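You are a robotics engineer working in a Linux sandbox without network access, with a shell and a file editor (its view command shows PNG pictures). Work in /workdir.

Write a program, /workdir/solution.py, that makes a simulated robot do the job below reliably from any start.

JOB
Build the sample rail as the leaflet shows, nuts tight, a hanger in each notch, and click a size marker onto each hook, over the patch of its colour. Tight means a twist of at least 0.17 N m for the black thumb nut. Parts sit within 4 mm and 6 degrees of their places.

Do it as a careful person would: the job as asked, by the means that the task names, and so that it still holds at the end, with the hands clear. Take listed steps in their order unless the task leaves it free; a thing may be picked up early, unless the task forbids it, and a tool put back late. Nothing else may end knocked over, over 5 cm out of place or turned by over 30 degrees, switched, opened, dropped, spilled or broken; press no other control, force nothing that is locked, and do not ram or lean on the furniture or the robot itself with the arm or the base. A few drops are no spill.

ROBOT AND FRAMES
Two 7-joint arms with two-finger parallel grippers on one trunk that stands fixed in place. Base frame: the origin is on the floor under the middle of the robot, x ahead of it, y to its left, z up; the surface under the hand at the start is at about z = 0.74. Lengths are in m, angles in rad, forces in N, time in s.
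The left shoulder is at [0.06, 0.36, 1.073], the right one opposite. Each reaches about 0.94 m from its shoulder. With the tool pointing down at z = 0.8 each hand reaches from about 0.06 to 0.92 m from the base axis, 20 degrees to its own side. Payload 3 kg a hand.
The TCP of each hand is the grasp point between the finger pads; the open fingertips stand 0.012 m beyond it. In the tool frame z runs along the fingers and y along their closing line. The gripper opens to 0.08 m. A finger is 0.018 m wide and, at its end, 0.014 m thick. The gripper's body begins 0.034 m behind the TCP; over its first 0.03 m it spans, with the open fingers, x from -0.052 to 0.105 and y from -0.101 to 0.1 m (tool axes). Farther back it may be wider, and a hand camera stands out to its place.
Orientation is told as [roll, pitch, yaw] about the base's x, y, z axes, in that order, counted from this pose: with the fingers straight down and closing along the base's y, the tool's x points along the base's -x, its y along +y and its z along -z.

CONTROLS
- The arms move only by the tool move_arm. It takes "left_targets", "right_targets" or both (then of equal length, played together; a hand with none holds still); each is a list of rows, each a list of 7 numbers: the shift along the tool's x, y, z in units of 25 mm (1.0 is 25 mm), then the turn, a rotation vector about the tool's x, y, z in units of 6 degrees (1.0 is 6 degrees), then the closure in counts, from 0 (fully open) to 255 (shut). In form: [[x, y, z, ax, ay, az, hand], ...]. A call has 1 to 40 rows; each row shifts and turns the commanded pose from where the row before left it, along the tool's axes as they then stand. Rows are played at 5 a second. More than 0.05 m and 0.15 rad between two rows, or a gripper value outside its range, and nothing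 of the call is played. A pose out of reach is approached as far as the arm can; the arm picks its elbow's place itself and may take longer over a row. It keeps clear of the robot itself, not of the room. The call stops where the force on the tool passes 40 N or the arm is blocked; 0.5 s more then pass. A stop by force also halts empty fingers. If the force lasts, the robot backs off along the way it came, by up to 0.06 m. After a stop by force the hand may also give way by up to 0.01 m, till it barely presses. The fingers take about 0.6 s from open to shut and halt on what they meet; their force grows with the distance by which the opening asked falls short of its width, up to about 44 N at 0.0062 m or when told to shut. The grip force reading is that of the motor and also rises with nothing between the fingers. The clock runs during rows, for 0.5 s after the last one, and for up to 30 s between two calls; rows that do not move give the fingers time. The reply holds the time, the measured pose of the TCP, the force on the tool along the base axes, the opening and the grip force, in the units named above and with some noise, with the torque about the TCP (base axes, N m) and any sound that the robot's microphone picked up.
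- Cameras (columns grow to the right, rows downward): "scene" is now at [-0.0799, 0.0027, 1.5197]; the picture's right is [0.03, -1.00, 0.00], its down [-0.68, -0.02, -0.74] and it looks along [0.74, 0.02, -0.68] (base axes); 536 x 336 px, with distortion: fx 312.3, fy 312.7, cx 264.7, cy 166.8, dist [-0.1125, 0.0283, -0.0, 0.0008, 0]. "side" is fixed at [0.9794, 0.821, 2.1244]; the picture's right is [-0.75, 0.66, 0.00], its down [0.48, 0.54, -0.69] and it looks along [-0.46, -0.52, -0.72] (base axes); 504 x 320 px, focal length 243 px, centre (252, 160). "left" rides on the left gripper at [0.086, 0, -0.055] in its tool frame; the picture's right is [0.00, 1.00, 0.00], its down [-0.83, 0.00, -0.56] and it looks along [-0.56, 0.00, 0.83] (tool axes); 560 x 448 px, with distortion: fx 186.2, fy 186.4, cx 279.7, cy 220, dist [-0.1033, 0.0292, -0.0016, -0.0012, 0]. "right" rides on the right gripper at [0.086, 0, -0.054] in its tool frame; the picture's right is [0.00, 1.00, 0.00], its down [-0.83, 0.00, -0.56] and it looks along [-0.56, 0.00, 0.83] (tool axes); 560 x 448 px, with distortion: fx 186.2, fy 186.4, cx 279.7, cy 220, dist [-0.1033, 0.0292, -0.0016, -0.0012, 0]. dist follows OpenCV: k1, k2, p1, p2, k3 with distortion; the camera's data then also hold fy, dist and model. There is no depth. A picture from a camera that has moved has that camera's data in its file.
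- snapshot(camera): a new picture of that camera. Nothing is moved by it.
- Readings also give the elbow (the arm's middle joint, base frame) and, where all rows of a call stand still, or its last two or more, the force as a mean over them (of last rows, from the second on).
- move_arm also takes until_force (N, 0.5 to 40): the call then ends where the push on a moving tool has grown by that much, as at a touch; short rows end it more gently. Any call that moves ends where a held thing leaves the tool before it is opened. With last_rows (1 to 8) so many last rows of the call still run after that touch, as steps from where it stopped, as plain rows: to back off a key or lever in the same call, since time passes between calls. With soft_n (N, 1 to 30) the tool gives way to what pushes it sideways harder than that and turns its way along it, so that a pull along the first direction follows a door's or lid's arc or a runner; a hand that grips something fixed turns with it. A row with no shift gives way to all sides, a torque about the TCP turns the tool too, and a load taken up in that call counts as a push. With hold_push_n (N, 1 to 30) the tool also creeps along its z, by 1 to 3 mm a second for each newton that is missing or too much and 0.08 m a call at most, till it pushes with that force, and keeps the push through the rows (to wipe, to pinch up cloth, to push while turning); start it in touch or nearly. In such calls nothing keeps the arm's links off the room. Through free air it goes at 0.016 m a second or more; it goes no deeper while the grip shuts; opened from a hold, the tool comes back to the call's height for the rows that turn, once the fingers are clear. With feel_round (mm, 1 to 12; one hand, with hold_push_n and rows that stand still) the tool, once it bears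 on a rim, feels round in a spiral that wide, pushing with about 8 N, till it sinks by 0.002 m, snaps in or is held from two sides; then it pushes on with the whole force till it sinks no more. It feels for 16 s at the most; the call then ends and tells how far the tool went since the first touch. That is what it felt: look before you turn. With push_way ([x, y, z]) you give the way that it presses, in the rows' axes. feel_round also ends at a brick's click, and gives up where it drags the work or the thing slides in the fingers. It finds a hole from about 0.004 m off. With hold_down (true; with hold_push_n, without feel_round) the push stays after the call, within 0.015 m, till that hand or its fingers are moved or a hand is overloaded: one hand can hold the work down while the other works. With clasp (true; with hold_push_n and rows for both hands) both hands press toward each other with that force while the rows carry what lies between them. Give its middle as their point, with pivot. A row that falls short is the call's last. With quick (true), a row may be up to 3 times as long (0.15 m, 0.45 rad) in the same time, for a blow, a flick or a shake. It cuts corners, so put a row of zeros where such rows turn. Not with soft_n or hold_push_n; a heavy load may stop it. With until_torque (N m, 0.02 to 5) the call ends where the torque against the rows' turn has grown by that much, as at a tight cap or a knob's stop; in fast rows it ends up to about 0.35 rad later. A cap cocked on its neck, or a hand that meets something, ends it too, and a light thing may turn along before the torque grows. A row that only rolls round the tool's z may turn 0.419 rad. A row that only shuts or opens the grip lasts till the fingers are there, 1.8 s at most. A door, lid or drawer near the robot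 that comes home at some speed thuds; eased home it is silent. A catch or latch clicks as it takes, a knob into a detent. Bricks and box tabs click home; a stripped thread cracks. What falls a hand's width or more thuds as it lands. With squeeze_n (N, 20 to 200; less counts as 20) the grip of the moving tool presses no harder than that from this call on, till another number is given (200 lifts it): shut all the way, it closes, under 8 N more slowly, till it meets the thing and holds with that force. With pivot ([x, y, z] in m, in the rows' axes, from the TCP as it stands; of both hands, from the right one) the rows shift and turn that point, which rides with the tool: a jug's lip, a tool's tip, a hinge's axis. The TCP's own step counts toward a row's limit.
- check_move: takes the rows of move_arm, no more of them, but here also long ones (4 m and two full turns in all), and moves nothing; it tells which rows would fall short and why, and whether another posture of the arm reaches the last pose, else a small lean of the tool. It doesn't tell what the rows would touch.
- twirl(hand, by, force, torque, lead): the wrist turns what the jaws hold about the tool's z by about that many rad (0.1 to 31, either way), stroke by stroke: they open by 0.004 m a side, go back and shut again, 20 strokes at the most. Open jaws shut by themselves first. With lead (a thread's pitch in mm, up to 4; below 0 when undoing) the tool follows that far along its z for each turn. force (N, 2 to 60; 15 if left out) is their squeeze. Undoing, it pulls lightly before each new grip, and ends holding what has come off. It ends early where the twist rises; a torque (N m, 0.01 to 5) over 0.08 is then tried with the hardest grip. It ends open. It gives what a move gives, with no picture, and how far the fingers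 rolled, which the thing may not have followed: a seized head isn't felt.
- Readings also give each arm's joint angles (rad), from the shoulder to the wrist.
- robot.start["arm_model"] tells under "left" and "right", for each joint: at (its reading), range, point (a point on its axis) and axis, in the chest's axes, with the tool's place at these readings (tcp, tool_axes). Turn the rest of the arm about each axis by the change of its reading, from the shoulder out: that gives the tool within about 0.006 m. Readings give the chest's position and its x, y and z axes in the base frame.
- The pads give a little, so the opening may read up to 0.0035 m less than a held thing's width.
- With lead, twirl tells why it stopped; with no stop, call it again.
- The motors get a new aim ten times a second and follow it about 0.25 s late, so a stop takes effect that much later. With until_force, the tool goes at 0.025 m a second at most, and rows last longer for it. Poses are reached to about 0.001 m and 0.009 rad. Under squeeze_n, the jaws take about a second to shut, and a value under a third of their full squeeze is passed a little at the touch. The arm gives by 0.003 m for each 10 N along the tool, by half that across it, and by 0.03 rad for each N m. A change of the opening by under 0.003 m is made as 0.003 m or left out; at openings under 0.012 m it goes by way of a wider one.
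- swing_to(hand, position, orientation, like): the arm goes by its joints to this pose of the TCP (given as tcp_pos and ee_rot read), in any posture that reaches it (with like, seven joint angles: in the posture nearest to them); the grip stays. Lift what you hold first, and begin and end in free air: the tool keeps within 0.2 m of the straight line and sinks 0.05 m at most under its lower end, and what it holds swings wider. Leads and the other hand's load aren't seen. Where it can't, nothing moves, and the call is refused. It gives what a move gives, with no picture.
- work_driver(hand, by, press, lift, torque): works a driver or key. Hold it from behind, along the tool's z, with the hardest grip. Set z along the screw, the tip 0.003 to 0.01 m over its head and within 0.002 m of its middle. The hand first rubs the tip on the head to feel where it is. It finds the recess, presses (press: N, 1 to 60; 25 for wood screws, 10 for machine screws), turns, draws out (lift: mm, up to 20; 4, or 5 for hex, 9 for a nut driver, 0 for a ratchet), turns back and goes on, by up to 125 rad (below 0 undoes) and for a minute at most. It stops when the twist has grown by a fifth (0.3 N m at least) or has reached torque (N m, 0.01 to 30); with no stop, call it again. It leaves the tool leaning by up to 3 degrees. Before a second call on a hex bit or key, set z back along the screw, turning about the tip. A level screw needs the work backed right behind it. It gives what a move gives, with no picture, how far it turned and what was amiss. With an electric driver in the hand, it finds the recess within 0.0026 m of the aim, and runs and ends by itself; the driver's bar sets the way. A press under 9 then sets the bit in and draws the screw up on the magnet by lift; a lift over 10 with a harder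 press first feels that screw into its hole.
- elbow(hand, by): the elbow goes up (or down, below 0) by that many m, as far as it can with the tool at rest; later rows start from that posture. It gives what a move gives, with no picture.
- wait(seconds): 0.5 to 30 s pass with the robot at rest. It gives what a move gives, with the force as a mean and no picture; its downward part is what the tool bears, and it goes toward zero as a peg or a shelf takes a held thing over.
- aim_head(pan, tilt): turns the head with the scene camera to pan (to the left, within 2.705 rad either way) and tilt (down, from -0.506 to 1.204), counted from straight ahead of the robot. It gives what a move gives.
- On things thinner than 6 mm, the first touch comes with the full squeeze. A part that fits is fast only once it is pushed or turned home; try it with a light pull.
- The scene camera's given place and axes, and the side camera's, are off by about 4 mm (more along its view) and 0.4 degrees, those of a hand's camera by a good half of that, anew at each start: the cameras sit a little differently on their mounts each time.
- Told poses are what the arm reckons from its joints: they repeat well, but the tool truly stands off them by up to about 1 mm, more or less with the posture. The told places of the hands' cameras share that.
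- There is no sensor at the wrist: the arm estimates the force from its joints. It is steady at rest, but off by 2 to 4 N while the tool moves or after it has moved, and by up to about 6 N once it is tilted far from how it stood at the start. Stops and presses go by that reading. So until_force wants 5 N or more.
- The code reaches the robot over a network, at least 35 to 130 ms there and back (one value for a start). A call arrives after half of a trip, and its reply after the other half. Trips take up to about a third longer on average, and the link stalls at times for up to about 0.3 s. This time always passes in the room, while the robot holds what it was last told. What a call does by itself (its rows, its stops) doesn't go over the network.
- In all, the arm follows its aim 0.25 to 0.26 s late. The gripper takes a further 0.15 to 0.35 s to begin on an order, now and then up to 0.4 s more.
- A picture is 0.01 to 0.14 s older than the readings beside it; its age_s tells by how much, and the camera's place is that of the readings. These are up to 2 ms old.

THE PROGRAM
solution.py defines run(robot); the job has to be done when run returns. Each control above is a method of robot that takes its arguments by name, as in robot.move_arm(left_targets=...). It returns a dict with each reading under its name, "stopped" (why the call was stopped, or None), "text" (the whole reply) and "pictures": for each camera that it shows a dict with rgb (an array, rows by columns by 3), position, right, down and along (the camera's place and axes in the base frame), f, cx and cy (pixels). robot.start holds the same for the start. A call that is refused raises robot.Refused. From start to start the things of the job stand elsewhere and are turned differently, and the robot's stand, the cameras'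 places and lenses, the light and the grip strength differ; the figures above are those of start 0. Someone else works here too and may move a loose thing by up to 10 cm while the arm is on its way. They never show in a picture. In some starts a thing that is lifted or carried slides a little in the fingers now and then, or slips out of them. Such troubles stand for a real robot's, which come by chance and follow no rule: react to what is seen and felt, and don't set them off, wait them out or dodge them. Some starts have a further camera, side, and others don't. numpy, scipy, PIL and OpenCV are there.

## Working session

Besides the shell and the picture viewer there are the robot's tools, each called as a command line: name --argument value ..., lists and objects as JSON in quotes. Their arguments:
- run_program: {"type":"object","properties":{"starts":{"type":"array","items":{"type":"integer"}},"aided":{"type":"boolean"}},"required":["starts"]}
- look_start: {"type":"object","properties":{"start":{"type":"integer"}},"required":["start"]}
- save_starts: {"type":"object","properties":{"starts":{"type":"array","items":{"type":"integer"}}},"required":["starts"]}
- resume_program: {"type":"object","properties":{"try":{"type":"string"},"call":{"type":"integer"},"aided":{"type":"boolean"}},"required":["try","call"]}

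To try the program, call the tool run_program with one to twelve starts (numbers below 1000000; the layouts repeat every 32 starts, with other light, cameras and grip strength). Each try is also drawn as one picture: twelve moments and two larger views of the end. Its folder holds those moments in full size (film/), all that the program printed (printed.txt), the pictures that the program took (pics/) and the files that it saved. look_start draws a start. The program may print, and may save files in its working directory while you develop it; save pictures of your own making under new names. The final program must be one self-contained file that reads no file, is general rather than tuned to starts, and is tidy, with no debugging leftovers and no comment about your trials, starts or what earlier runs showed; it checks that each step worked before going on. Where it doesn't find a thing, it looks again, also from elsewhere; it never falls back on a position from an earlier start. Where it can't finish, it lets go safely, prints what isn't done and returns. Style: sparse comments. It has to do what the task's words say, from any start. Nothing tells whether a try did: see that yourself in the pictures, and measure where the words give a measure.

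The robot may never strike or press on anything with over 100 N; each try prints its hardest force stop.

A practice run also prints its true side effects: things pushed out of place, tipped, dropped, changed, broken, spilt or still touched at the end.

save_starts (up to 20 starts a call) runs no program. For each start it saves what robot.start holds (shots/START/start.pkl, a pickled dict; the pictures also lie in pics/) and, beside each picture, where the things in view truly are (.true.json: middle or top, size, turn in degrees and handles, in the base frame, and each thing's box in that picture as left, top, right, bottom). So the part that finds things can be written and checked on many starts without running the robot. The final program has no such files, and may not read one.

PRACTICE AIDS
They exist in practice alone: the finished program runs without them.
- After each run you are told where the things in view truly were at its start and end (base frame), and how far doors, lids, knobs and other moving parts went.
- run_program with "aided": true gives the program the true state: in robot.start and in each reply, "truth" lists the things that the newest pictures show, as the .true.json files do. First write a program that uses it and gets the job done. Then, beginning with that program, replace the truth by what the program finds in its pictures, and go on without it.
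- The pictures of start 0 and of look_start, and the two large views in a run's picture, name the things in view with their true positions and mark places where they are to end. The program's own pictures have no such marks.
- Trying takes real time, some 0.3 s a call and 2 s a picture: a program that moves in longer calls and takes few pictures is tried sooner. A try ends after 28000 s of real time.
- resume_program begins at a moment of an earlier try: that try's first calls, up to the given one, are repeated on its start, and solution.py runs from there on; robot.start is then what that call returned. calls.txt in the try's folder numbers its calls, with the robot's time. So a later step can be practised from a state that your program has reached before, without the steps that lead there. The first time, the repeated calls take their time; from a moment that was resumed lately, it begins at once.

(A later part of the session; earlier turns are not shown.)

```bash
cd /workdir && cat src/10_geometry.py; cat dev/dry.py; cat dev/replay.py; cat dev/mcs.py
```

```text
"""Builds the sample rail: foot, posts, notched rail, thumb nuts, hangers and size markers."""
import collections
import contextlib
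import copy
import heapq
import itertools

import cv2
import numpy as np
from scipy import fft, ndimage, signal
from scipy.optimize import linear_sum_assignment
from scipy.spatial import ConvexHull
from scipy.spatial.transform import Rotation

MM = 0.001
DEG = np.pi / 180
X, Y, Z = np.eye(3)
TOOL_DOWN = np.diag([-1.0, 1.0, -1.0])
TABLE = 0.74


class Trouble(Exception):
    """A step did not work."""


class Missing(Trouble):
    def __init__(self, thing):
        super().__init__(f'the {thing.name} is not where it should be')
        self.thing = thing


@contextlib.contextmanager
def imagined(subject, **state):
    """Lets plans be tried as if an arm or a thing were in another state."""
    real = {name: getattr(subject, name) for name in state}
    vars(subject).update(state)
    try:
        yield
    finally:
        vars(subject).update(real)


# ---------------------------------------------------------------- poses (4 x 4 matrices)

def rot(vector):
    return cv2.Rodrigues(np.asarray(vector, float))[0]


def rotvec(matrix):
    return Rotation.from_matrix(matrix[:3, :3]).as_rotvec()


def frame(place=(0, 0, 0), axes=np.eye(3)):
    pose = np.eye(4)
    pose[:3, :3], pose[:3, 3] = axes, place
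    return pose


def shift(x=0.0, y=0.0, z=0.0):
    return frame((x, y, z))


def turn(axis, angle):
    return frame(axes=rot(np.asarray(axis) * angle))


def flat(x, y, z, yaw):
    return frame((x, y, z), rot(Z * yaw))


def inv(pose):
    return frame(-pose[:3, :3].T @ pose[:3, 3], pose[:3, :3].T)


def apply(pose, points):
    return np.asarray(points) @ pose[:3, :3].T + pose[:3, 3]


def unit(vectors):
    vectors = np.asarray(vectors, float)
    return vectors / np.maximum(np.linalg.norm(vectors, axis=-1, keepdims=True), 1e-12)


def wrap(angle, period=2 * np.pi):
    return (angle + period / 2) % period - period / 2


def heading(vector):
    return np.arctan2(vector[1], vector[0])


def angle_between(a, b):
    return np.arccos(np.clip(unit(a) @ unit(b), -1, 1))


def aligning(a, b):
    """The least rotation that takes direction a to b."""
    return rot(unit(np.cross(a, b)) * angle_between(a, b))


def distance(a, b):
    return np.linalg.norm(a[:3, 3] - b[:3, 3])


def tool_pose(place, yaw=0.0, pitch=0.0):
    return frame(place, rot(Z * yaw) @ rot(Y * pitch) @ TOOL_DOWN)


# ---------------------------------------------------------------- shapes of the parts (given in mm)

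def box(xs, ys, zs):
    return np.array(list(itertools.product(xs, ys, zs)), float)


def ring(radius, z, x=0.0, sides=12):
    a = np.linspace(0, 2 * np.pi, sides + 1)
    return np.c_[x + radius * np.cos(a), radius * np.sin(a), np.full(sides + 1, z)]


def drum(radius, bottom, top, x=0.0):
    return np.r_[ring(radius, bottom, x), ring(radius, top, x)]


def slab(outline, thickness):
    return np.array([(x, y, z) for x, z in outline for y in (-thickness / 2, thickness / 2)], float)


def square(x, y, z, half_x, half_y):
    return [(x + i * half_x, y + j * half_y, z) for i, j in ((-1, -1), (1, -1), (1, 1), (-1, 1), (-1, -1))]


class Shape:
    """A union of convex solids and of lines drawn on them, with sample points along all edges."""

    def __init__(self, solids, lines=(), step=2.0):
        hulls = [ConvexHull(np.asarray(s, float) * MM) for s in solids]
        self.planes = [np.unique(h.equations.round(7), axis=0) for h in hulls]
        self.solids = [h.points[h.vertices] for h in hulls]
        self.corners = np.concatenate(self.solids or [np.zeros((1, 3))])
        self.middle, self.half = (self.corners.min(0) + self.corners.max(0)) / 2, np.ptp(self.corners, axis=0) / 2
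        self.radius = np.linalg.norm(self.half)
        self.step = step * MM
        rows = []
        for k, hull in enumerate(hulls):
            for i, neighbours in enumerate(hull.neighbors):
                for j in neighbours[neighbours > i]:
                    normals = hull.equations[[i, j], :3]
                    if normals[0] @ normals[1] < 0.99:
                        ends = hull.points[np.intersect1d(hull.simplices[i], hull.simplices[j])]
                        edge = self._samples(*ends, normals)
                        for other in self.planes[:k] + self.planes[k + 1:]:
                            edge = edge[(edge[:, :3] @ other[:, :3].T + other[:, 3]).max(1) > 0.05 * MM]
                        rows.append(edge)
        for line in lines:
            line = np.asarray(line, float) * MM
            rows += [self._samples(a, b, np.zeros((2, 3))) for a, b in zip(line, line[1:])]
        rows = np.concatenate(rows)
        self.points, self.tangents, self.normals = rows[:, :3], rows[:, 3:6], rows[:, 6:].reshape(-1, 2, 3)
        self.sharp = (self.normals[:, 0] * self.normals[:, 1]).sum(1) < 0.6

    def _samples(self, a, b, normals):
        n = max(1, round(np.linalg.norm(b - a) / self.step))
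        points = a + np.outer((np.arange(n) + 0.5) / n, b - a)
        return np.c_[points, np.tile(np.r_[(b - a) / n, normals.ravel()], (n, 1))]

    def details(self):
        """A bar without the long edges of its body, which any straight line would match."""
        length, rest = self.half.argmax(), copy.copy(self)
        body = self.solids[0][:, length]
        keep = (np.abs(unit(self.tangents)[:, length]) < 0.95) | (np.abs(self.points[:, length] - body.mean()) > np.ptp(body) / 2)
        rest.points, rest.tangents, rest.normals, rest.sharp = (a[keep] for a in (self.points, self.tangents, self.normals, self.sharp))
        return rest

    def gap(self, points):
        """A lower bound of each point's distance from the shape, below 0 inside."""
        return np.min([(points @ p[:, :3].T + p[:, 3]).max(-1) for p in self.planes], axis=0)

    def least_gap(self, points, enough):
        near = (np.abs(points - self.middle) < self.half + enough).all(1)
        return self.gap(points[near]).min(initial=enough) if near.any() else enough

    def hides(self, points, eye, margin):
        """Which of the points the shape, grown by margin, hides from the eye."""
        hidden = np.zeros(len(points), bool)
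        if np.linalg.norm(np.cross(unit(points - eye), self.middle - eye), axis=1).min(initial=9) > self.radius + margin:
            return hidden
        for p in self.planes:
            near = points @ p[:, :3].T + p[:, 3] - margin
            rate = (eye - points) @ p[:, :3].T + 1e-12
            enter = np.where(rate < 0, -near / rate, 0).max(1)
            leave = np.where(rate > 0, -near / rate, 1).min(1)
            hidden |= enter < leave
        return hidden


SOCKET_X, SOCKET_TOP, PLATE_TOP = 148 * MM, 39 * MM, 10 * MM
POST_LENGTH, STUD_LENGTH, EYE_HEIGHT, NOTCH_FLOOR = 160 * MM, 26 * MM, 14 * MM, 14 * MM
NUT_HEIGHT, BOARD_TOP, RIB_TOP = 12 * MM, 8 * MM, 16 * MM
HANGER_DROP, HANGER_PITCH = 116 * MM, 36 * MM
NOTCHES = (np.arange(6) - 2.5) * 40 * MM
PATCHES = np.array([(x, -46 * MM, PLATE_TOP) for x in NOTCHES])

FOOT = Shape([box((-172, 172), (-60, 60), (0, 10))]
             + [box((x - 13.5, x + 13.5), (-13.5, 13.5), (10, 39)) for x in (-148, 148)],
             [square(x / MM, -46, 10, 9.5, 8.5) for x in NOTCHES], step=3)
POST = Shape([box((-9, 9), (-9, 9), (0, 160)), drum(2.5, 160, 186)])
RAIL = Shape([box((-137, 137), (-4.2, 4.2), (0, 14))]
             + [box((x - 11, x + 11), (-9, 9), (0, 14)) for x in (-148, 148)]
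             + [slab([(x - 15, 14), (x + 15, 14), (x + 10, 18), (x - 10, 18)], 8) for x in range(-120, 121, 40)],
             [ring(4.2, z, x) for x in (-148, 148) for z in (0, 14)])
NUT = Shape([drum(12.2, -3, 6), drum(6.7, -6, -3)], [ring(3, 6), ring(4, -6)])
MARKER = Shape([box((-14, 14), (-8, 8), (-10, 10))], step=1.5)
HANGER = Shape([slab(outline, 7) for outline in (
    [(-116, -116), (116, -116), (117, -109), (-117, -109)],
    [(-19, -61), (19, -61), (19, -49.5), (-19, -49.5)],
    [(-10, -49.5), (4, -49.5), (-8, -26), (-17, -26)],
    [(-17, -26), (-8, -26), (-5.5, 0), (-13.5, 0)],
    [(-13.5, 0), (13.5, 0), (12, 6), (-12, 6)],
    [(5.5, 0), (13.5, 0), (14, -12), (8, -14)],
    *([(s * 19, -61), (s * 19, -49.5), (s * 117, -85), (s * 112, -95)] for s in (-1, 1)),
    *([(s * 117, -85), (s * 120, -94), (s * 117, -109), (s * 112, -109), (s * 112, -95)] for s in (-1, 1)))]
    + [slab([(-8, 6), (8, 6), (6, 13), (-6, 13)], 3)])
HANGER_CORE = np.concatenate([np.linspace((a, 0, b), (c, 0, d), n) for a, b, c, d, n in (
    (-114, -112, 114, -112, 13), (-114, -92, -19, -56, 7), (114, -92, 19, -56, 7), (-2, -52, -12, -26, 3),
    (-11, -14, -9, 2, 2), (0, 4, 10, -8, 2))]) * MM
BOARD = Shape([box((-165, 165), (-105, 105), (0, 8))]
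              + [box((x - 4, x + 4), (y, 95), (8, 16)) for x, y in ((-100, -42), (0, -42), (100, 61))], step=4)
RACK = Shape([box((-125, 125), (-111, 111), (0, 8))], step=6)
PEGS = Shape([box((x - 6, x + 6), (-100, 100), (8, 26)) for x in (-60, 60)], step=6)
LEAFLET = Shape([box((0, 3), (-211, 211), (0, 300))], step=8)
CLUTTER = Shape([box((-20, 200), (215, 700), (0, 100))], step=10)
EDGE = Shape([], [[(0, -400, 0), (0, 400, 0)]], step=6)
PADS = Shape([], [[(9.9, s * 42.6, 7.8), (9.9, s * 48.5, 7.8), (9.9, s * 48.5, -5.7), (-8.1, s * 48.5, -5.7),
                   (-8.1, s * 40.6, -5.7)] for s in (-1, 1)], step=1)
FINGER = Shape([box((-10, 10), (0, 13.5), (-7, 11.5)),
                np.r_[box((-10, 10), (8, 14), (-7,)), box((-11, 11), (10, 27), (-25, -34))]])
PALM = Shape([box((-23, 23), (-102, 102), (-120, -34)), box((-52, -23), (-17, 17), (-85, -44)),
              drum(45, -260, -120)], step=5)
CAMERA = Shape([slab([(89, -48), (108, -70), (92, -86), (72, -62)], 28),
                slab([(80, -64), (80, -80), (23, -104), (23, -90)], 14)], step=4)
FOREARM = Shape([drum(52, -55, 130)[:, [0, 2, 1]], np.r_[box((-48, 48), (55, 125), (0,)), drum(60, 200, 390)]], step=15)


def gripper(pose, gap):
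    """The gripper's pieces with their poses; the camera comes last."""
    return [(FINGER, pose @ shift(y=gap / 2)), (FINGER, pose @ turn(Z, np.pi) @ shift(y=gap / 2)),
            (PALM, pose), (CAMERA, pose)]


def resting(shape, attitude, level):
    """The shape's pose with its middle over the origin and its underside `level` above the table."""
    pose = attitude @ frame(-shape.middle)
    return shift(z=TABLE + level - apply(pose, shape.corners)[:, 2].min()) @ pose


def turned_about(point, rotation, pose):
    return frame(point, rotation) @ frame(-point) @ pose
"""dry.py START...: the whole job with perfect vision and plain kinematics"""
import sys,types,copy,warnings; warnings.simplefilter("ignore"); sys.path.insert(0,'/workdir/dev')
from sv import *
from tr import truth
import sv
def named(T,n): return [t for t in T if n in t['name']]
class Robot:
    class Refused(Exception): pass
    def __init__(s,i):
        s.start=pickle.load(open(f'/workdir/shots/{i}/start.pkl','rb')); s.r={k:v for k,v in s.start.items() if k!='pictures'}; s.r.update(text='heard: snap',stopped=None); s.block={}; s.chain={}
    def put(s,h,p,M):
        s.r[h+'_tcp_pos']=list(p); s.r[h+'_ee_rot']=Rotation.from_matrix(M@TOOL_DOWN).as_euler('xyz').tolist()
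        c=s.chain[h]; room,q,_=c.solve([frame(p,M)]); s.r[h+'_joint angles']=q[0]; s.r[h+'_elbow']=c.forward(q)[1][0,3]
        if room[0]<-0.1: LOG.append(f'unreach {h} {np.round(p,3)} {room[0]:.2f}')
    def move_arm(s,**k):
        for h in('left','right'):
            if h+'_targets' not in k: continue
            p=np.array(s.r[h+'_tcp_pos']); M=Rotation.from_euler('xyz',s.r[h+'_ee_rot']).as_matrix()@TOOL_DOWN
            for row in k[h+'_targets']:
                assert np.linalg.norm(row[:3])<=2.0 and np.linalg.norm(row[3:6])*6*DEG<=0.15,row
                p=p+M@np.array(row[:3])*.025; M=M@rot(np.radians(row[3:6])*6); s.r['time']+=.2
                s.r[h+'_finger_gap']=max(.08*(1-row[6]/255),s.block.get(h,0))
            s.put(h,p,M)
        s.r['time']+=.6; return dict(s.r)
    def swing_to(s,hand,position,orientation,like): s.put(hand,position,TOOL_DOWN); return dict(s.r)
    def elbow(s,**k): return dict(s.r)
    def twirl(s,**k): return dict(s.r,stopped='rose to the torque')
    def snapshot(s,camera): return dict(s.r,pictures={camera:s.start['pictures'][camera]})
LOG=[]; G=sv.__dict__; REALFIT=fit
G['fit']=lambda shape,start,*a,**k:(start,0.8)
G['camera_mount']=lambda *a:np.eye(4)
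Arm.look=lambda s:types.SimpleNamespace(tool=s.pose,blocks=[])
def settle(S,t):
    axes=np.r_[t.pose[:3,:3].T,-t.pose[:3,:3].T]; up=axes[axes[:,2].argmax()]; p=turned_about(t.centre,aligning(up,Z),t.pose)
    t.pose=shift(z=TABLE+S.support(t.centre)-bounds([(t.shape,p)])[0,0,2])@p
def refit(S,t,v,*a):
    return 0.8
Scene.refit=Scene.refine=refit; Scene.update=lambda *a:None
def wrapm(cls,name):
    def deco(f):
        old=getattr(cls,name); setattr(cls,name,lambda self,*a,**k:f(old,self,*a,**k))
    return deco
@wrapm(Worker,'grasp')
def _(old,s,arm,g,*a):
    s.body.robot.block[arm.side]=g.width; old(s,arm,g,*a); N[g.thing.name if g.thing.shape is not MARKER else 'marker']+=1
@wrapm(Worker,'release')
def _(old,s,arm,*a):
    s.body.robot.block[arm.side]=0; t=arm.held; old(s,arm,*a)
    if t.shape is NUT and abs(t.pose[2,2])<.7: t.pose=t.pose@turn(Z,np.arctan2(t.pose[2,1],t.pose[2,0]))
    if t.shape in(MARKER,NUT) and t.centre[2]<.78: settle(s.scene,t)
def ftool(a,T):
    l,s=a.lean_and_spin(T); return f'{a.side[0]}{np.round(T[:3,3]*1e3).astype(int).tolist()} lean{np.round(l[:2]/DEG).astype(int).tolist()} spin{s/DEG:.0f}'
@wrapm(Worker,'pick')
def _(old,s,t,*a,**k):
    t0=time.process_time(); arm,goal=old(s,t,*a,**k); g=arm.grip
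    if V[0]: print('  picked',t.name,g.axis.round(1),f'tilt{g.tilt/DEG:.0f}',ftool(arm,arm.pose),'->',ftool(arm,goal@inv(arm.hold)),f'cpu{time.process_time()-t0:.1f}')
    return arm,goal
@wrapm(Worker,'hold_out')
def _(old,s,t,*a):
    h=old(s,t,*a); N['handover']+=1
    if V[0]: print('  held out',ftool(h,h.pose),show(t.pose))
    return h
@wrapm(Worker,'travel')
def _(old,s,arm,goal,*a):
    w=arm.held and s.route(arm,goal)
    if w:
        TOP.append((arm.held.shape is MARKER and goal[2,3]<.85,max(p[2,3] for p in w)))
        if V[0]: print(f'  carry top{TOP[-1][1]*1e3:.0f}')
    old(s,arm,goal,*a)
N=collections.Counter(); V=[0]; TOP=[]
FRONT={}
def make(i):
    T=truth(i); rb=Robot(i); job=Job(rb); rb.chain={a.side:a.chain for a in job.body.arms}; S=job.scene; A=lambda n,sh,p:S.things.append(Thing(n,sh,p)); rng=np.random.default_rng(i)
    t=named(T,'foot')[0]; A('foot',FOOT,flat(*t['centre'][:2],TABLE,t['yaw']*DEG))
    t=max(named(T,'post'),key=lambda t:t['centre'][1]); B=flat(*t['centre'][:2],TABLE,wrap(t['yaw']+90,180)*DEG)@shift(.041,-.030); A('board',BOARD,B)
    for k in(0,1): A('post',POST,B@shift(-.041,.030-.0475*k,-TABLE)@resting(POST,LYING[POST][0],RIB_TOP))
    H=named(T,'small'); y=np.median([h['yaw'] for h in H])*DEG; c=min(H,key=lambda h:h['centre'][1])['centre']; A('rack',RACK,flat(*c[:2],TABLE,y)@shift(0,2.5*HANGER_PITCH))
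    A('pegs',PEGS,S.the('rack').pose)
    for p in S.slots: A('hanger',HANGER,p)
    t=named(T,'notched')[0]; A('rail',RAIL,flat(*t['centre'][:2],0,t['yaw']*DEG)@resting(RAIL,turn(X,t['tilt']*DEG),RIB_TOP if t['centre'][2]>.76 else BOARD_TOP))
    def lean(t,sh,p):
        c=[turned_about(p[:3,3],rot(a*(t['tilt']%90 if t['tilt']%90<45 else 90-t['tilt']%90)*DEG),p) for a in (B[:3,:3]@rot(Z*k*np.pi/4)@X for k in range(8))]
        return max(c,key=lambda q:clearance([(sh,shift(z=.03)@q)],[(BOARD,shift(z=.03)@B)]))
    for t in named(T,'nut'): A('nut',NUT,lean(t,NUT,flat(*t['centre'],0)))
    for c in COLOURS:
        for t in named(T,c)[:1]: A(c,MARKER,lean(t,MARKER,flat(*t['centre'],t['yaw']*DEG)@turn(X,np.round(t['tilt']/90)*np.pi/2)))
    G['fit']=REALFIT; S.find_front([View(rb.start['pictures'][k]) for k in('left','right','scene')]); G['fit']=lambda shape,start,*a,**k:(start,0.8)
    A('leaflet',LEAFLET,shift(S.front+.403,.03,TABLE)@turn(Y,29*DEG)); A('clutter',CLUTTER,shift(S.front+.403,.03,TABLE)); S.patches=list(COLOURS)
    for n in PARTS:
        while S.lacks(n):
            p=B@flat(rng.uniform(-.15,.15),rng.uniform(-.09,-.03),0,rng.uniform(0,7))@shift(z=-TABLE)@resting(*((NUT,np.eye(4)) if n=='nut' else (MARKER,LYING[RAIL][1])),BOARD_TOP)
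            if clearance([(MARKER,shift(z=.02)@p)],[(t.shape,shift(z=.02)@t.pose) for t in S.things if t.name!='board'])>.012: A(n,NUT if n=='nut' else MARKER,p)
    return job
@wrapm(Worker,'look_at')
def _(old,s,arm,point,turned,back=.055):
    try: return old(s,arm,point,turned,back)
    except Trouble:
        if V[0]:
            p=frame(point,rot(Z*heading(point-arm.chain.shoulder)))@tool_pose(Z*back,turned*DEG); room,q,f=arm.chain.solve([p])
            print('  look',ftool(arm,p),room,q,s.awkwardness(arm,[p]),clearance(arm.pieces(p),s.obstacles(arm)),clearance([(FOREARM,f[0])],s.obstacles(arm)))
        raise
TRIES=G['TRIES']=3
@wrapm(Job,'perform')
def _(old,s,step):
    if V[0]: print('==',*step)
    old(s,step)
if __name__=='__main__':
    V[0]='v' in sys.argv
    for i in [int(a) for a in sys.argv[1:] if a!='v']:
        N.clear(); TOP.clear(); LOG.clear(); t0=time.process_time(); job=make(i); job.build(); F=job.scene.the('foot').pose
        low=[t[1] for t in TOP if t[0]]
        print(i,'left',job.to_do()[:1],'n',N['foot'],sum(N.values())-N['foot'],'foot',np.round(F[:2,3],2),round(heading(F[:3,0])/DEG),'top',round(max(low,default=0),2),f't{job.body.readings["time"]:.0f} cpu{time.process_time()-t0:.0f}',LOG[:1],flush=True)
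        if not job.to_do(): pickle.dump({'things':[(t.name,t.pose,t.built) for t in job.scene.things]},open(f'/workdir/tmp/dry{i}.pkl','wb'))
def why(s,thing,grips,goals,also=()):
    S=s.scene; print(' why',thing.name,show(thing.pose),len(grips)); C=collections.Counter()
    for arm in s.body.arms:
        aw=s.awkwardness(arm,[g.pose for g in grips]) if grips else []
        for g,a in zip(grips,aw):
            if a==np.inf: C[arm.side,'pick reach']+=1; continue
            c=[(clearance(gripper(g.pose,g.opening),[(t.shape,t.pose)]),t.name) for t in S.things if t is not thing]; c=min(c)
            if c[0]<-.0005: C[arm.side,'pick hits','table' if clearance(gripper(g.pose,g.opening),[(NUT,shift(z=3))])<=c[0] else c[1]]+=1; C['best']=max(C.get('best',-99),round(c[0]*1e3,1)); continue
            T=[p@inv(g.hold(g.pose)) for _,p in goals(g)]
            if not T: C[arm.side,'no goals']+=1; continue
            w=s.awkwardness(arm,T)
            C[arm.side,'goal reach' if w.min()==np.inf else 'goal tight' if min(s.tightness([t],g.opening,S.others(thing)) for t,x in zip(T,w) if x<np.inf)==np.inf else 'other']+=1
    print('  ',dict(C))
def explain():
    @wrapm(Worker,'pick')
    def _(old,s,t,grips,goals,views=(),also=(),aids=()):
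        try: return old(s,t,grips,goals,views,also,aids)
        except Trouble as e:
            if 'no grip' in str(e): why(s,t,grips,goals,also)
            raise
    @wrapm(Worker,'travel')
    def _(old,s,arm,goal,*a):
        try: return old(s,arm,goal,*a)
        except Trouble:
            print(' route',arm.held and arm.held.name,ftool(arm,arm.aim),'->',ftool(arm,goal)); O=s.obstacles(arm)
            for h in(0.95,1.04,1.13):
                up,over=s.raised(arm,arm.aim,h),s.raised(arm,goal,h)
                for nm,a,b in(('up',arm.aim,up),('across',up,over),('down',over,goal)):
                    P=arm.way(a,b,.015,.1); r,q,f=arm.chain.solve(P)
                    print('   ',h,nm,f'room{r.min():.2f} jump{np.abs(np.diff(q,axis=0)).max(initial=0):.1f} tool{min(clearance(arm.pieces(p),O) for p in P)*1e3:.0f} fore{min(clearance([(FOREARM,x)],O) for x in f)*1e3:.0f}',end=';')
                print()
            raise
"""replay.py RUN TIME [N]: the next N steps of a saved state, with the dry robot"""
from dry import *
class U(pickle.Unpickler):
    def persistent_load(s,k): return None if k=='robot' else G[k]
def revive(run,t):
    f=min(glob.glob(f'/workdir/runs/{run}/state_*.pkl'),key=lambda f:abs(float(f.split('_')[-1][:-4])-t)); old=U(open(f,'rb')).load()[0]
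    rb=Robot(0); job=Job(rb); job.scene,job.done,job.failed=old.scene,old.done,old.failed; rb.r.update({k:v for k,v in old.body.readings.items() if k not in('text','stopped')}); job.body.readings.update(rb.r)
    for a,b in zip(job.body.arms,old.body.arms): a.chain,a.aim=b.chain,b.aim
    for t in job.scene.things: t.__dict__={**Thing(t.name,t.shape,t.pose).__dict__,**t.__dict__}
    rb.chain={a.side:a.chain for a in job.body.arms}; return job
if __name__=='__main__':
    V[0]=1; explain(); job=revive(sys.argv[1],float(sys.argv[2]))
    for k in range(int(sys.argv[3]) if sys.argv[3:] else 1):
        try: job.perform(job.to_do()[0])
        except Trouble as e: print('!!',e); break
"""mcs.py KIND RUN N [v]: a small part dropped at random near the foot in the state before the first step of that kind"""
from replay import *
import re
kind,run,n=sys.argv[1],sys.argv[2],sys.argv[3]; V[0]='v' in sys.argv; explain() if V[0] else 0
t=float(re.findall(r'(\d+)#\S+ == '+kind,open(f'/workdir/runs/{run}/log.txt').read())[0]); bad=0
for seed in (range(int(n)) if n[0]!='=' else eval(n[1:]+',')):
    job=revive(run,t); S=job.scene; S.__dict__.setdefault('expected',None); rng=np.random.default_rng(seed); N.clear(); job.failed=[]; step=job.to_do()[0]
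    if not any(t.name=='pegs' for t in S.things): S.things.append(Thing('pegs',PEGS,S.the('rack').pose))
    h=S.loose('nut' if kind=='nut' else S.patches[step[1]])[0]
    while 1:
        p=apply(S.the('foot').pose,(rng.uniform(-.23,.23),rng.uniform(-.1,.1),0)); A=turn(X,rng.choice([0,1,2,2] if kind=='nut' else [0,1,2,3])*np.pi/2)
        h.pose=flat(*p[:2],1e-4,rng.uniform(0,7))@resting(h.shape,A,S.support(p))
        if p[0]>S.front+.015 and clearance([(h.shape,h.pose)],S.others(h))>=0: break
    job.fetch=lambda *a:(h,job.body.nearer_arm(h.centre)); d=f'{np.round(apply(inv(S.the("foot").pose),h.centre)*1e3)} y{h.centre[1]:.2f} tilt{np.arccos(h.pose[2,2].clip(-1,1))/DEG:.0f}'; t0=time.process_time()
    for a in job.body.arms: job.park(a)
    for k in range(2):
        try: job.perform(step); r='ok'+'2'*k; break
        except Trouble as e: r=f'!! {e}'; job.failed=[job.bound_for]*2; job.recover()
    else: bad+=1
    if r!='ok' or V[0] or LOG: print(seed,d,r,dict(N),f'cpu{time.process_time()-t0:.0f}',LOG[:1],flush=True); LOG.clear()
print(run,'bad',bad,'of',n)
```

```bash
cd /workdir && cat src/25_finding.py; sed -n 1,155p src/20_views.py
```

```text
# ---------------------------------------------------------------- finding things

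def camera_mount(picture, lens):
    """How a hand's camera sits off its told place, from the open finger pads in its picture."""
    still = dict(picture, position=lens[:3, 3], right=lens[:3, 0], down=lens[:3, 1], along=lens[:3, 2])
    view = View(still)
    pad = np.percentile(view.colours(box((-4, 0, 4), (-48, -44, -40, 40, 44, 48), (-3, 3))[None] * MM).mean(2), 30)
    dimmed = View(dict(still, rgb=np.minimum(still['rgb'], 1.7 * pad + 12)))
    rough = [fit(PADS, frame(lens[:3, :3] @ offset * MM), [dimmed], 3, 0)[0] for offset in box((-3, 3), (-3, 3), (-9, 0, 9))]
    exact, _ = best_fit(PADS, rough, [view], 0.5, 0)
    return frame(-lens[:3, :3].T @ exact[:3, 3])


class Grid:
    """Square cells over a piece of the table."""

    def __init__(self, low, high, cell):
        self.low, self.cell = np.array(low, float), cell
        self.xy = np.stack(np.meshgrid(*(np.arange(a, b, cell) for a, b in zip(low, high)), indexing='ij'), -1)
        self.shape = self.xy.shape[:2]

    def at(self, z):
        return np.dstack([self.xy, np.full(self.shape, z)])

    def seen(self, view, z, others=()):
        points = self.at(z)[::4, ::4]
        seen = view.sees(points.reshape(-1, 3), others).reshape(points.shape[:2])
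        return cv2.resize(seen.astype(np.float32), self.shape[::-1]) > 0.99

    def peaks(self, scores, apart, count):
        """The cells of the highest local maxima."""
        cells = np.argwhere((scores == ndimage.maximum_filter(scores, 2 * int(apart / self.cell) + 1)) & (scores > 0))
        return [tuple(c) for c in cells[np.argsort(-scores[tuple(cells.T)])[:count]]]

    def merge(self, views, z, measure, others=()):
        """The mean of a measure over the views that show each cell."""
        points, seen = self.at(z), [self.seen(view, z, others) for view in views]
        return sum(s * measure(view, view.pixels(points)) for s, view in zip(seen, views)) / (sum(seen) + 0.3)

    def match(self, field, places, weights, yaws, count, spins=0):
        """Where weighted places (complex numbers) cover the most of a field, as poses at height 0."""
        spectrum, scores = fft.fft2(field), []
        for spin in np.exp(1j * np.asarray(yaws)):
            cells, stamp = np.round(places * spin / self.cell), np.zeros(self.shape, complex)
            np.add.at(stamp, (cells.real.astype(int) % self.shape[0], cells.imag.astype(int) % self.shape[1]),
                      weights * spin ** spins)
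            scores.append(np.float32(fft.ifft2(spectrum * fft.fft2(stamp).conj()).real))
        best = np.argmax(scores, axis=0)
        return [flat(*self.xy[c], 0, yaws[best[c]]) for c in self.peaks(np.max(scores, axis=0), 12 * MM, count)]


def edge_field(view, uv):
    """Clearness and doubled direction of the edges in a resampled picture, as complex numbers."""
    image = np.log(cv2.GaussianBlur(view.read(view.rgb, uv), (0, 0), 0.8) + 20)
    field = ((np.gradient(image, axis=0) + 1j * np.gradient(image, axis=1)) ** 2).sum(2)
    return field / (np.abs(field) + 0.08 ** 2)


def dark_field(view, uv):
    return np.log(110 / (view.read(view.rgb, uv).max(2) + 10))


def tint_field(tint):
    return lambda view, uv: view.read(view.mask(tint), uv)


def search_edges(shape, rest, views, grid, yaws, count, others=(), level=None, within=1):
    """Likely poses of a shape that lies as in `rest` but for its place and yaw, by the edges of its upper side."""
    points, along = apply(rest, shape.points), unit(shape.tangents @ rest[:3, :3].T)
    keep = (np.abs(along[:, 2]) < 0.7) & (((shape.normals @ rest[2, :3]).max(1) > 0.4) | ~shape.normals.any((1, 2)))
    level = np.median(points[keep, 2]) if level is None else level
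    keep &= np.abs(points[:, 2] - level) < 4.5 * MM
    places, directions = points[keep, :2] @ [1, 1j], along[keep, :2] @ [1, 1j]
    field = grid.merge(views, level, edge_field, others) * within
    return [pose @ rest for pose in grid.match(field, places, -directions ** 2, np.asarray(yaws) * DEG, count, 2)]


def search_patch(field, grid, half, rim, yaws, count):
    """Likely poses of a rectangle within which a field is high, and low on a rim around it."""
    places = Grid(-np.add(half, rim), np.add(half, rim), grid.cell).xy.reshape(-1, 2) + grid.cell / 2
    inside = (np.abs(places) < half).all(1)
    return grid.match(field, places @ [1, 1j], inside / inside.sum() - ~inside / (~inside).sum(), np.asarray(yaws) * DEG, count)


def search_space(core, views, images, grid, count):
    """Likely poses, in any attitude, of a thin thing whose core points fall where the images are high."""
    volume = np.dstack([sum(grid.seen(view, z) * view.read(image, view.pixels(grid.at(z))) for view, image in zip(views, images))
                        for z in TABLE + grid.cell * np.arange(60)])
    volume = np.pad(np.maximum(volume, -0.5), 1, constant_values=-0.5)
    corner, random = np.r_[grid.low, TABLE] - grid.cell, np.random.default_rng(0)
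    seeds = corner + grid.cell * np.argwhere(volume >= 0.45 * volume.max())
    axes = Rotation.random(100000, random)
    core = core - (middle := core.mean(0))
    places = random.choice(seeds, len(axes)) - axes.apply(random.choice(core, len(axes)))
    for stage, size in enumerate(np.geomspace(3, 0.3, 24)):
        if stage % 6 == 0:
            field = ndimage.gaussian_filter(ndimage.maximum_filter(volume, int(size) | 1), 0.6 * size)
        cells = (places[:, None] + core @ axes.as_matrix().transpose(0, 2, 1) - corner) / grid.cell + 0.5
        scores = field[tuple(np.clip(cells, 0, np.subtract(field.shape, 1)).astype(int).transpose(2, 0, 1))].mean(1)
        best = scores.reshape(-1, 8 if stage else 1).argmax(1) + np.arange(0, len(scores), 8 if stage else 1)
        best = best[np.argsort(-scores[best])[:int(2000 * 0.87 ** stage)]].repeat(8)
        jitter = size * random.normal(size=(len(best), 6)) * (np.arange(len(best)) % 8 > 0)[:, None]
        places, axes = places[best] + 2 * MM * jitter[:, :3], Rotation.from_rotvec(0.04 * jitter[:, 3:]) * axes[best]
    poses = []
    for pose in (frame(places[k], axes[k].as_matrix()) @ frame(-middle) for k in range(0, len(places), 8)):
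        if all(np.abs(apply(pose, core) - apply(other, core)).max() > 15 * MM for other in poses):
            poses.append(pose)
    return poses[:count]


def score_of(found):
    return found[1]


def best_fit(shape, starts, views, shifts, turns, others=()):
    return max((fit(shape, start, views, shifts, turns, others=others, tries=40) for start in starts),
               key=score_of, default=(None, 0.0))


def match_bar(shape, start, views, others, shifts=(4, 4, 1), turns=(0.5, 0.5, 1.5)):
    pose, score = fit(shape, start, views, shifts, turns, others=others, tries=40)
    return pose, (score + fit(shape.details(), pose, views, 0.3, 0, others=others, tries=4)[1]) / 2


def marker_guesses(colour, place, views):
    """Poses over `place` in which a marker's outline matches the blots of its colour: level ones, then leaning ones."""
    angles, middle = np.arange(24) * 15 * DEG, place + 10 * MM * Z
    ways, blots = np.array([np.cos(angles), np.sin(angles)]), []
    for view in views:
        centre, size = view.pixels(middle), view.focal[0] / np.linalg.norm(middle - view.eye) * MM
        labels, _ = ndimage.label(cv2.morphologyEx(view.mask(colour), cv2.MORPH_OPEN, np.ones((3, 3))))
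        cells = np.argwhere(labels)[:, ::-1]
        ids, away = labels[labels > 0], np.linalg.norm(cells - centre, axis=1) / size
        cells = cells[np.isin(ids, ids[away < 12]) & (away < 40)]
        if len(cells) > (8 * size) ** 2 and view.sees(middle + MARKER.corners).all():
            blots.append((view, size, (cells @ ways).max(0) + 0.7))
    axes = Rotation.from_matrix([rot(Z * yaw) @ rot(a * 90 * DEG) for a in (Z, X, Y) for yaw in angles[:12]])
    places, core = place + np.outer(np.abs(axes.as_matrix()[:, 2]) @ MARKER.half, Z), MARKER.corners - 1.5 * MM * np.sign(MARKER.corners)
    for leaning in (False, True) if blots else ():
        for k in range(8):
            arms = core @ axes.as_matrix().transpose(0, 2, 1)
            nudged = places[:, None] + arms + np.array([0 * arms, *(0 * arms + MM * a for a in np.eye(3)),
                                                        *(np.cross(0.05 * a, arms) for a in np.eye(3))])
            reach = np.concatenate([((view.pixels(nudged) @ ways).max(2) - edge) / size + 1 for view, size, edge in blots], 2)
            miss, rates = reach[0], (reach[1:] - reach[0]).transpose(1, 0, 2)
            weights = 1 / (1 + (miss / np.where(miss > 0, 1, 2) / max(1, 4 - k / 2)) ** 2)
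            stiffness = np.diag([0.1, 0.1, *((0.5, 1, 1) if leaning else [1e6] * 3), 0.1])
            step = -np.linalg.solve((rates * weights[:, None]) @ rates.transpose(0, 2, 1) + stiffness,
                                    rates @ (weights * miss)[:, :, None])[:, :, 0]
            places, axes = places + MM * step[:, :3], Rotation.from_rotvec(0.05 * step[:, 3:]) * axes
        taken = []
        for k in np.argsort(np.minimum(np.abs(miss), 3).mean(1)):
            if len(taken) < 4 and all(np.abs(np.diag(axes[k].as_matrix().T @ other)).min() < 0.97 for other in taken):
                taken.append(axes[k].as_matrix())
                yield frame(places[k], taken[-1]), leaning


def face_shades(pose, views, axis, sign):
    """For each view of a marker's face: its weight, how uneven its shade is, and how white its middle."""
    half = MARKER.corners.max(0)
    long, short = (k for k in range(3) if k != axis)
    points = np.zeros((11, 11, 3))
    points[..., axis] = sign * half[axis]
    points[..., long], points[..., short] = np.meshgrid(np.linspace(-0.6, 0.6, 11) * half[long],
                                                        np.linspace(-0.7, 0.7, 11) * half[short])
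    points = apply(pose, points)
    for view in views:
        sight = view.eye - points[5, 5]
        facing = sign * pose[:3, axis] @ unit(sight)
        if facing > 0.25 and view.sees(points[5]).all():
            shade = view.colours(points)
            rim = max(np.median(shade[row], axis=0).sum() for row in (0, -1))
            uneven = np.std(signal.detrend(np.log(np.median(shade.sum(2), axis=1) + 1)))
            yield (facing * 0.12 / np.linalg.norm(sight)) ** 2, uneven / facing, np.percentile(shade[2:9].min(2), 90) * 3 / rim


def fit_marker(colour, place, views, others=()):
    """A marker's pose with its slot along -z, how well it matches, and how clearly the slot's side shows."""
    found = []
    for guess, leaning in marker_guesses(colour, place, views):
        freedom = (1.3, 4) if leaning else ((1.3, 1.3, 0.7), (0.5, 0.5, 4))
        pose, score = fit(MARKER, guess, views, *freedom, others=others, tries=40)
        digits = [(weight, (white > 0.9) == (axis == 1)) for axis in range(3) for sign in (-1, 1)
                  for weight, _, white in face_shades(pose, views, axis, sign)]
        agree = sum(w * ok for w, ok in digits) / (sum(w for w, _ in digits) + 1e-6)
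        slot = sum(-sign * weight * np.clip((uneven - 0.115) / 0.06, -1, 1) for sign in (-1, 1)
                   for weight, uneven, _ in face_shades(pose, views, 2, sign))
        found.append((score + 0.2 * (agree - 1) - 0.04 * leaning, pose if slot > 0 else pose @ turn(X, np.pi), abs(slot)))
    score, pose, slot = max(found, key=lambda f: f[0], default=(0.0, None, 0.0))
    return pose, score, slot


def nearest(views, place, others):
    return sorted((v for v in views if v.sees(place[None] + 8 * MM * Z, others)[0]), key=lambda v: np.linalg.norm(v.eye - place))[:3]


def fit_nut(place, views, others=()):
    """A nut near `place`, on its hub, on its back or on edge; what isn't black gets no score."""
    level = [frame(place, rot(a * 18 * DEG)) for a in (0 * X, X, -X, Y, -Y)]
    on_edge = [flat(*place, yaw * DEG) @ turn(X, 90 * DEG) for yaw in range(0, 360, 30)]
    found = [best_fit(NUT, starts, views, 4.5, turns, others) for starts, turns in (
        (level, (6, 6, 0)), ([pose @ turn(X, np.pi) for pose in level], (6, 6, 0)), (on_edge, (0, 0, 10)))]
    NUTS[:] = [round(float(score), 2) for _, score in found]  #dev
    pose, score = found[np.argmax([score * weight for (_, score), weight in zip(found, (1, 1.16, 0.95))])]
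    body = apply(pose, ring(8, 2) * MM)[None]
    shades = [np.median(v.colours(body).max(2)) / np.percentile(v.rgb.max(2), 75) for v in nearest(views, pose[:3, 3], others)]
    return pose, score * (np.median(shades or 1) < 0.55)
NUTS = []  #dev


def fit_hanger(pose, views, others=()):
    """A hanger that stands on its bar near `pose`, upright or leaning."""
    bar = pose @ shift(z=-HANGER_DROP)
    return fit(HANGER, pose, views, (3, 1.5, 0.5), (5, 0, 1), bar, others)


# ---------------------------------------------------------------- pictures

COLOURS = ('yellow', 'orange', 'red', 'purple', 'blue', 'green')
# log(red / green) and log(blue / green)
TINTS = dict(yellow=(0.19, -1.08), orange=(0.52, -0.72), red=(1.0, -0.1), purple=(0.32, 0.55), blue=(-0.47, 0.47),
             green=(-0.63, -0.5), wood=(0.19, -0.32), grey=(0.0, 0.0))
FATTENING = 0.4
FAT = [0]  #dev


class View:
    """A picture with its camera. `blocks` lists (shape, pose) of what rides in front of the lens."""

    def __init__(self, picture, mount=np.eye(4), blocks=()):
        u, _, v = np.linalg.svd(np.array([picture['right'], picture['down'], picture['along']], float).T)
        self.told = frame(picture['position'], u @ v)
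        self.pose = self.told @ mount
        self.focal = np.array([picture['f'], picture.get('fy', picture['f'])], float)
        self.centre = np.array([picture['cx'], picture['cy']]) - 0.5
        self.lens = np.array(picture.get('dist', np.zeros(5)), float)
        self.rgb = np.asarray(picture['rgb'], np.float32)
        self.size = np.array(self.rgb.shape[1::-1])
        self.blocks = list(blocks)
        smooth, level = (cv2.GaussianBlur(self.rgb, (0, 0), blur) for blur in (0.6, 4))
        self.slopes = [cv2.Scharr(smooth, cv2.CV_32F, *d) / (32 * (level + 20)) for d in ((1, 0), (0, 1))]
        self.grain = max(3 * np.median(np.linalg.norm(self.slopes[0], axis=2)), 0.02)
        tint = np.log((smooth[..., ::2] + 8) / (smooth[..., 1:2] + 8))
        tint -= np.median(tint[np.linalg.norm(tint, axis=2) < 0.2], axis=0)
        self.tints = np.linalg.norm(tint[:, :, None] - np.float32(list(TINTS.values())), axis=3).argmin(2)

    @property
    def eye(self):
        return self.pose[:3, 3]

    def pixels(self, points, pose=None):
        q = apply(inv(self.pose if pose is None else pose), points)
        x, y = np.moveaxis(np.clip(q[..., :2] / np.maximum(q[..., 2:], 1e-4), -3, 3), -1, 0)
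        k1, k2, p1, p2, k3 = self.lens
        r = x * x + y * y
        radial = 1 + r * (k1 + r * (k2 + r * k3))
        return np.stack([x * radial + 2 * p1 * x * y + p2 * (r + 2 * x * x),
                         y * radial + p1 * (r + 2 * y * y) + 2 * p2 * x * y], -1) * self.focal + self.centre

    def sees(self, points, others=()):
        uv = self.pixels(points)
        seen = (uv > 3).all(1) & (uv < self.size - 4).all(1) & (apply(inv(self.pose), points)[:, 2] > 0.01)
        for shape, pose in [*self.blocks, *others]:
            back = inv(pose)
            seen[seen] = ~shape.hides(apply(back, points[seen]), apply(back, self.eye), 0.7 * MM)
        return seen

    def read(self, image, uv):
        uv = uv.astype(np.float32)
        return cv2.remap(image, uv[..., 0], uv[..., 1], cv2.INTER_LINEAR, borderMode=cv2.BORDER_REPLICATE)

    def colours(self, points):
        return self.read(self.rgb, self.pixels(points))

    def mask(self, tint):
        return np.float32(self.tints == list(TINTS).index(tint))

    def covered(self, pieces):
        image = np.zeros(self.rgb.shape[:2], np.uint8)
        for shape, pose in pieces:
            for solid in shape.solids:
                uv = self.pixels(apply(pose, (solid[:, None] + solid).reshape(-1, 3) / 2))
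                cv2.fillConvexPoly(image, cv2.convexHull(uv.astype(np.int32)), 1)
        return cv2.dilate(image, np.ones((5, 5))) > 0

    def white_bars(self):
        shade = cv2.GaussianBlur(self.rgb.min(2), (0, 0), 0.7)
        shade /= np.median(shade)
        return np.clip(cv2.morphologyEx(shade, cv2.MORPH_TOPHAT, np.ones((13, 13))) / 0.25, 0, 1) * np.clip((shade - 0.8) / 0.4, 0, 1)

    def edges(self, uv, normals, reach):
        """Offsets and strengths (0 to 1) of the clearest edges along each normal."""
        offsets = np.arange(-reach - 1, reach + 1.1, 0.5)
        line = uv[:, None] + offsets[None, :, None] * normals[:, None]
        gx, gy = (self.read(s, line) for s in self.slopes)
        nx, ny = normals[:, 0, None, None], normals[:, 1, None, None]
        rise = np.linalg.norm(gx * nx + gy * ny, axis=2)
        clear = np.maximum(rise - np.linalg.norm(gy * nx - gx * ny, axis=2), 0)[:, 2:-2]
        before, here, after = rise[:, :-4], rise[:, 2:-2], rise[:, 4:]
        peak = (here >= rise[:, 1:-3]) & (here > rise[:, 3:-1]) & (here > (before + after) / 2)
        exact = offsets[2:-2] + np.clip((after - before) / (2 * (2 * here - before - after) + 1e-9), -0.6, 0.6)
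        strength = peak * clear ** 2 / (clear ** 2 + 2 * self.grain ** 2)
        best = np.argsort(-strength, axis=1)[:, :8]
        return np.take_along_axis(exact, best, 1), np.take_along_axis(strength, best, 1)


def outline(shape, pose, view, others=()):
    """The shape's edge points in a view, their normals in the picture, their weights, which way is out
    (0 for an inner edge), and which are not hidden."""
    eye = apply(inv(pose), view.eye)
    facing = (shape.normals * unit(eye - shape.points)[:, None]).sum(2) >= 0
    rim = facing[:, 0] != facing[:, 1]
    keep = rim | (facing.all(1) & shape.sharp)
    keep[keep] = ~shape.hides(shape.points[keep], eye, -0.05 * MM)
    keep[keep] = view.sees(apply(pose, shape.points[keep]))
    points = shape.points[keep]
    step, out = (view.pixels(apply(pose, points + way / 2)) - view.pixels(apply(pose, points - way / 2))
                 for way in (shape.tangents[keep], shape.normals[keep].sum(1) * MM))
    normals, weights = unit(step) @ [[0, 1], [-1, 0]], np.minimum(np.linalg.norm(step, axis=1) / 3, 1.5)
    return points, normals, weights, rim[keep] * np.sign((out * normals).sum(1)), view.sees(apply(pose, points), others)


def fit(shape, start, views, shifts, turns, axes=None, others=(), tries=120, doubt=0.3):
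    """The pose near `start` whose edges match the views best, and the share of its edges that match.

    shifts (mm) and turns (degrees) tell how far off `start` may be, along and about `axes`
    (by default the base axes, at the shape's middle). A seventh unknown is how much a picture fattens the shape.
    Edges that the others hide count against the match with the weight `doubt`.
    """
    axes = frame(apply(start, shape.middle)) if axes is None else axes
    spread = np.r_[np.broadcast_to(shifts, 3) * MM, np.broadcast_to(turns, 3) * DEG, 0]
    random = np.random.default_rng(0)
    state, score = np.zeros(7), 0.0

    def posed(d):
        return axes @ frame(d[:3] * spread[:3], rot(d[3:6] * spread[3:6])) @ inv(axes) @ start

    for scatter, count in ((1.0, tries), (0.25, tries // 4), (0.0, 1), (0.0, 1)):
        poses = [posed(state + 0.01 * d) for d in np.r_[np.zeros((1, 7)), np.eye(6, 7)]]
        found, total = [], 5
        for view in views:
            *parts, free = outline(shape, poses[0], view, others)
            total += parts[2] @ np.where(free, 1, doubt)
            stride = 1 + free.sum() // 400 if scatter else 1
            points, normals, weights, out = (part[free][::stride] for part in parts)
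            if len(points):
                uv = np.array([view.pixels(apply(p, points)) for p in poses])
                rates = ((uv[1:] - uv[0]) * normals).sum(2).T / 0.01
                reach = int(np.clip(2.5 * scatter * np.percentile(np.linalg.norm(rates, axis=1), 90), 4, 50))
                found.append((np.c_[rates, FATTENING * out], weights * stride, *view.edges(uv[0], normals, reach)))
        if not found:
            return start, 0.0
        rates, weights, offsets, strengths = (np.concatenate(a).astype(np.float32) for a in zip(*found))
        steps = random.uniform(-1.7, 1.7, (count, 7)) * scatter * (spread > 0)
        steps[0] = 0
        widest = np.clip(0.3 * scatter * np.median(np.linalg.norm(rates, axis=1)), 1.0, 5.0)
        outer = (rates[:, :, None] * rates[:, None, :]).reshape(-1, 49)
        for blur in np.geomspace(widest, 0.7, 9):
            miss = offsets - (steps.astype(np.float32) @ rates.T)[:, :, None]
            match = strengths * np.exp(miss * miss * np.float32(-0.5 / blur ** 2))
            share = match * (weights / (match.sum(2) + 0.15))[:, :, None] * np.float32(0.25 / blur ** 2)
            normal = (share.sum(2) @ outer).reshape(-1, 7, 7) + np.eye(7)
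            steps = np.linalg.solve(normal, ((share * offsets).sum(2) @ rates - state)[:, :, None])[:, :, 0]
        miss = offsets - (steps @ rates.T)[:, :, None]
        scores = (strengths * np.exp(-0.5 * miss ** 2)).max(2) @ weights / total
        best = np.argmax(scores - 0.005 * ((state + steps) ** 2).sum(1))
        state, score = np.r_[(state + steps[best])[:6], 0], scores[best]
        FAT[0] = steps[best][6] * FATTENING  #dev
    return posed(state), score
```

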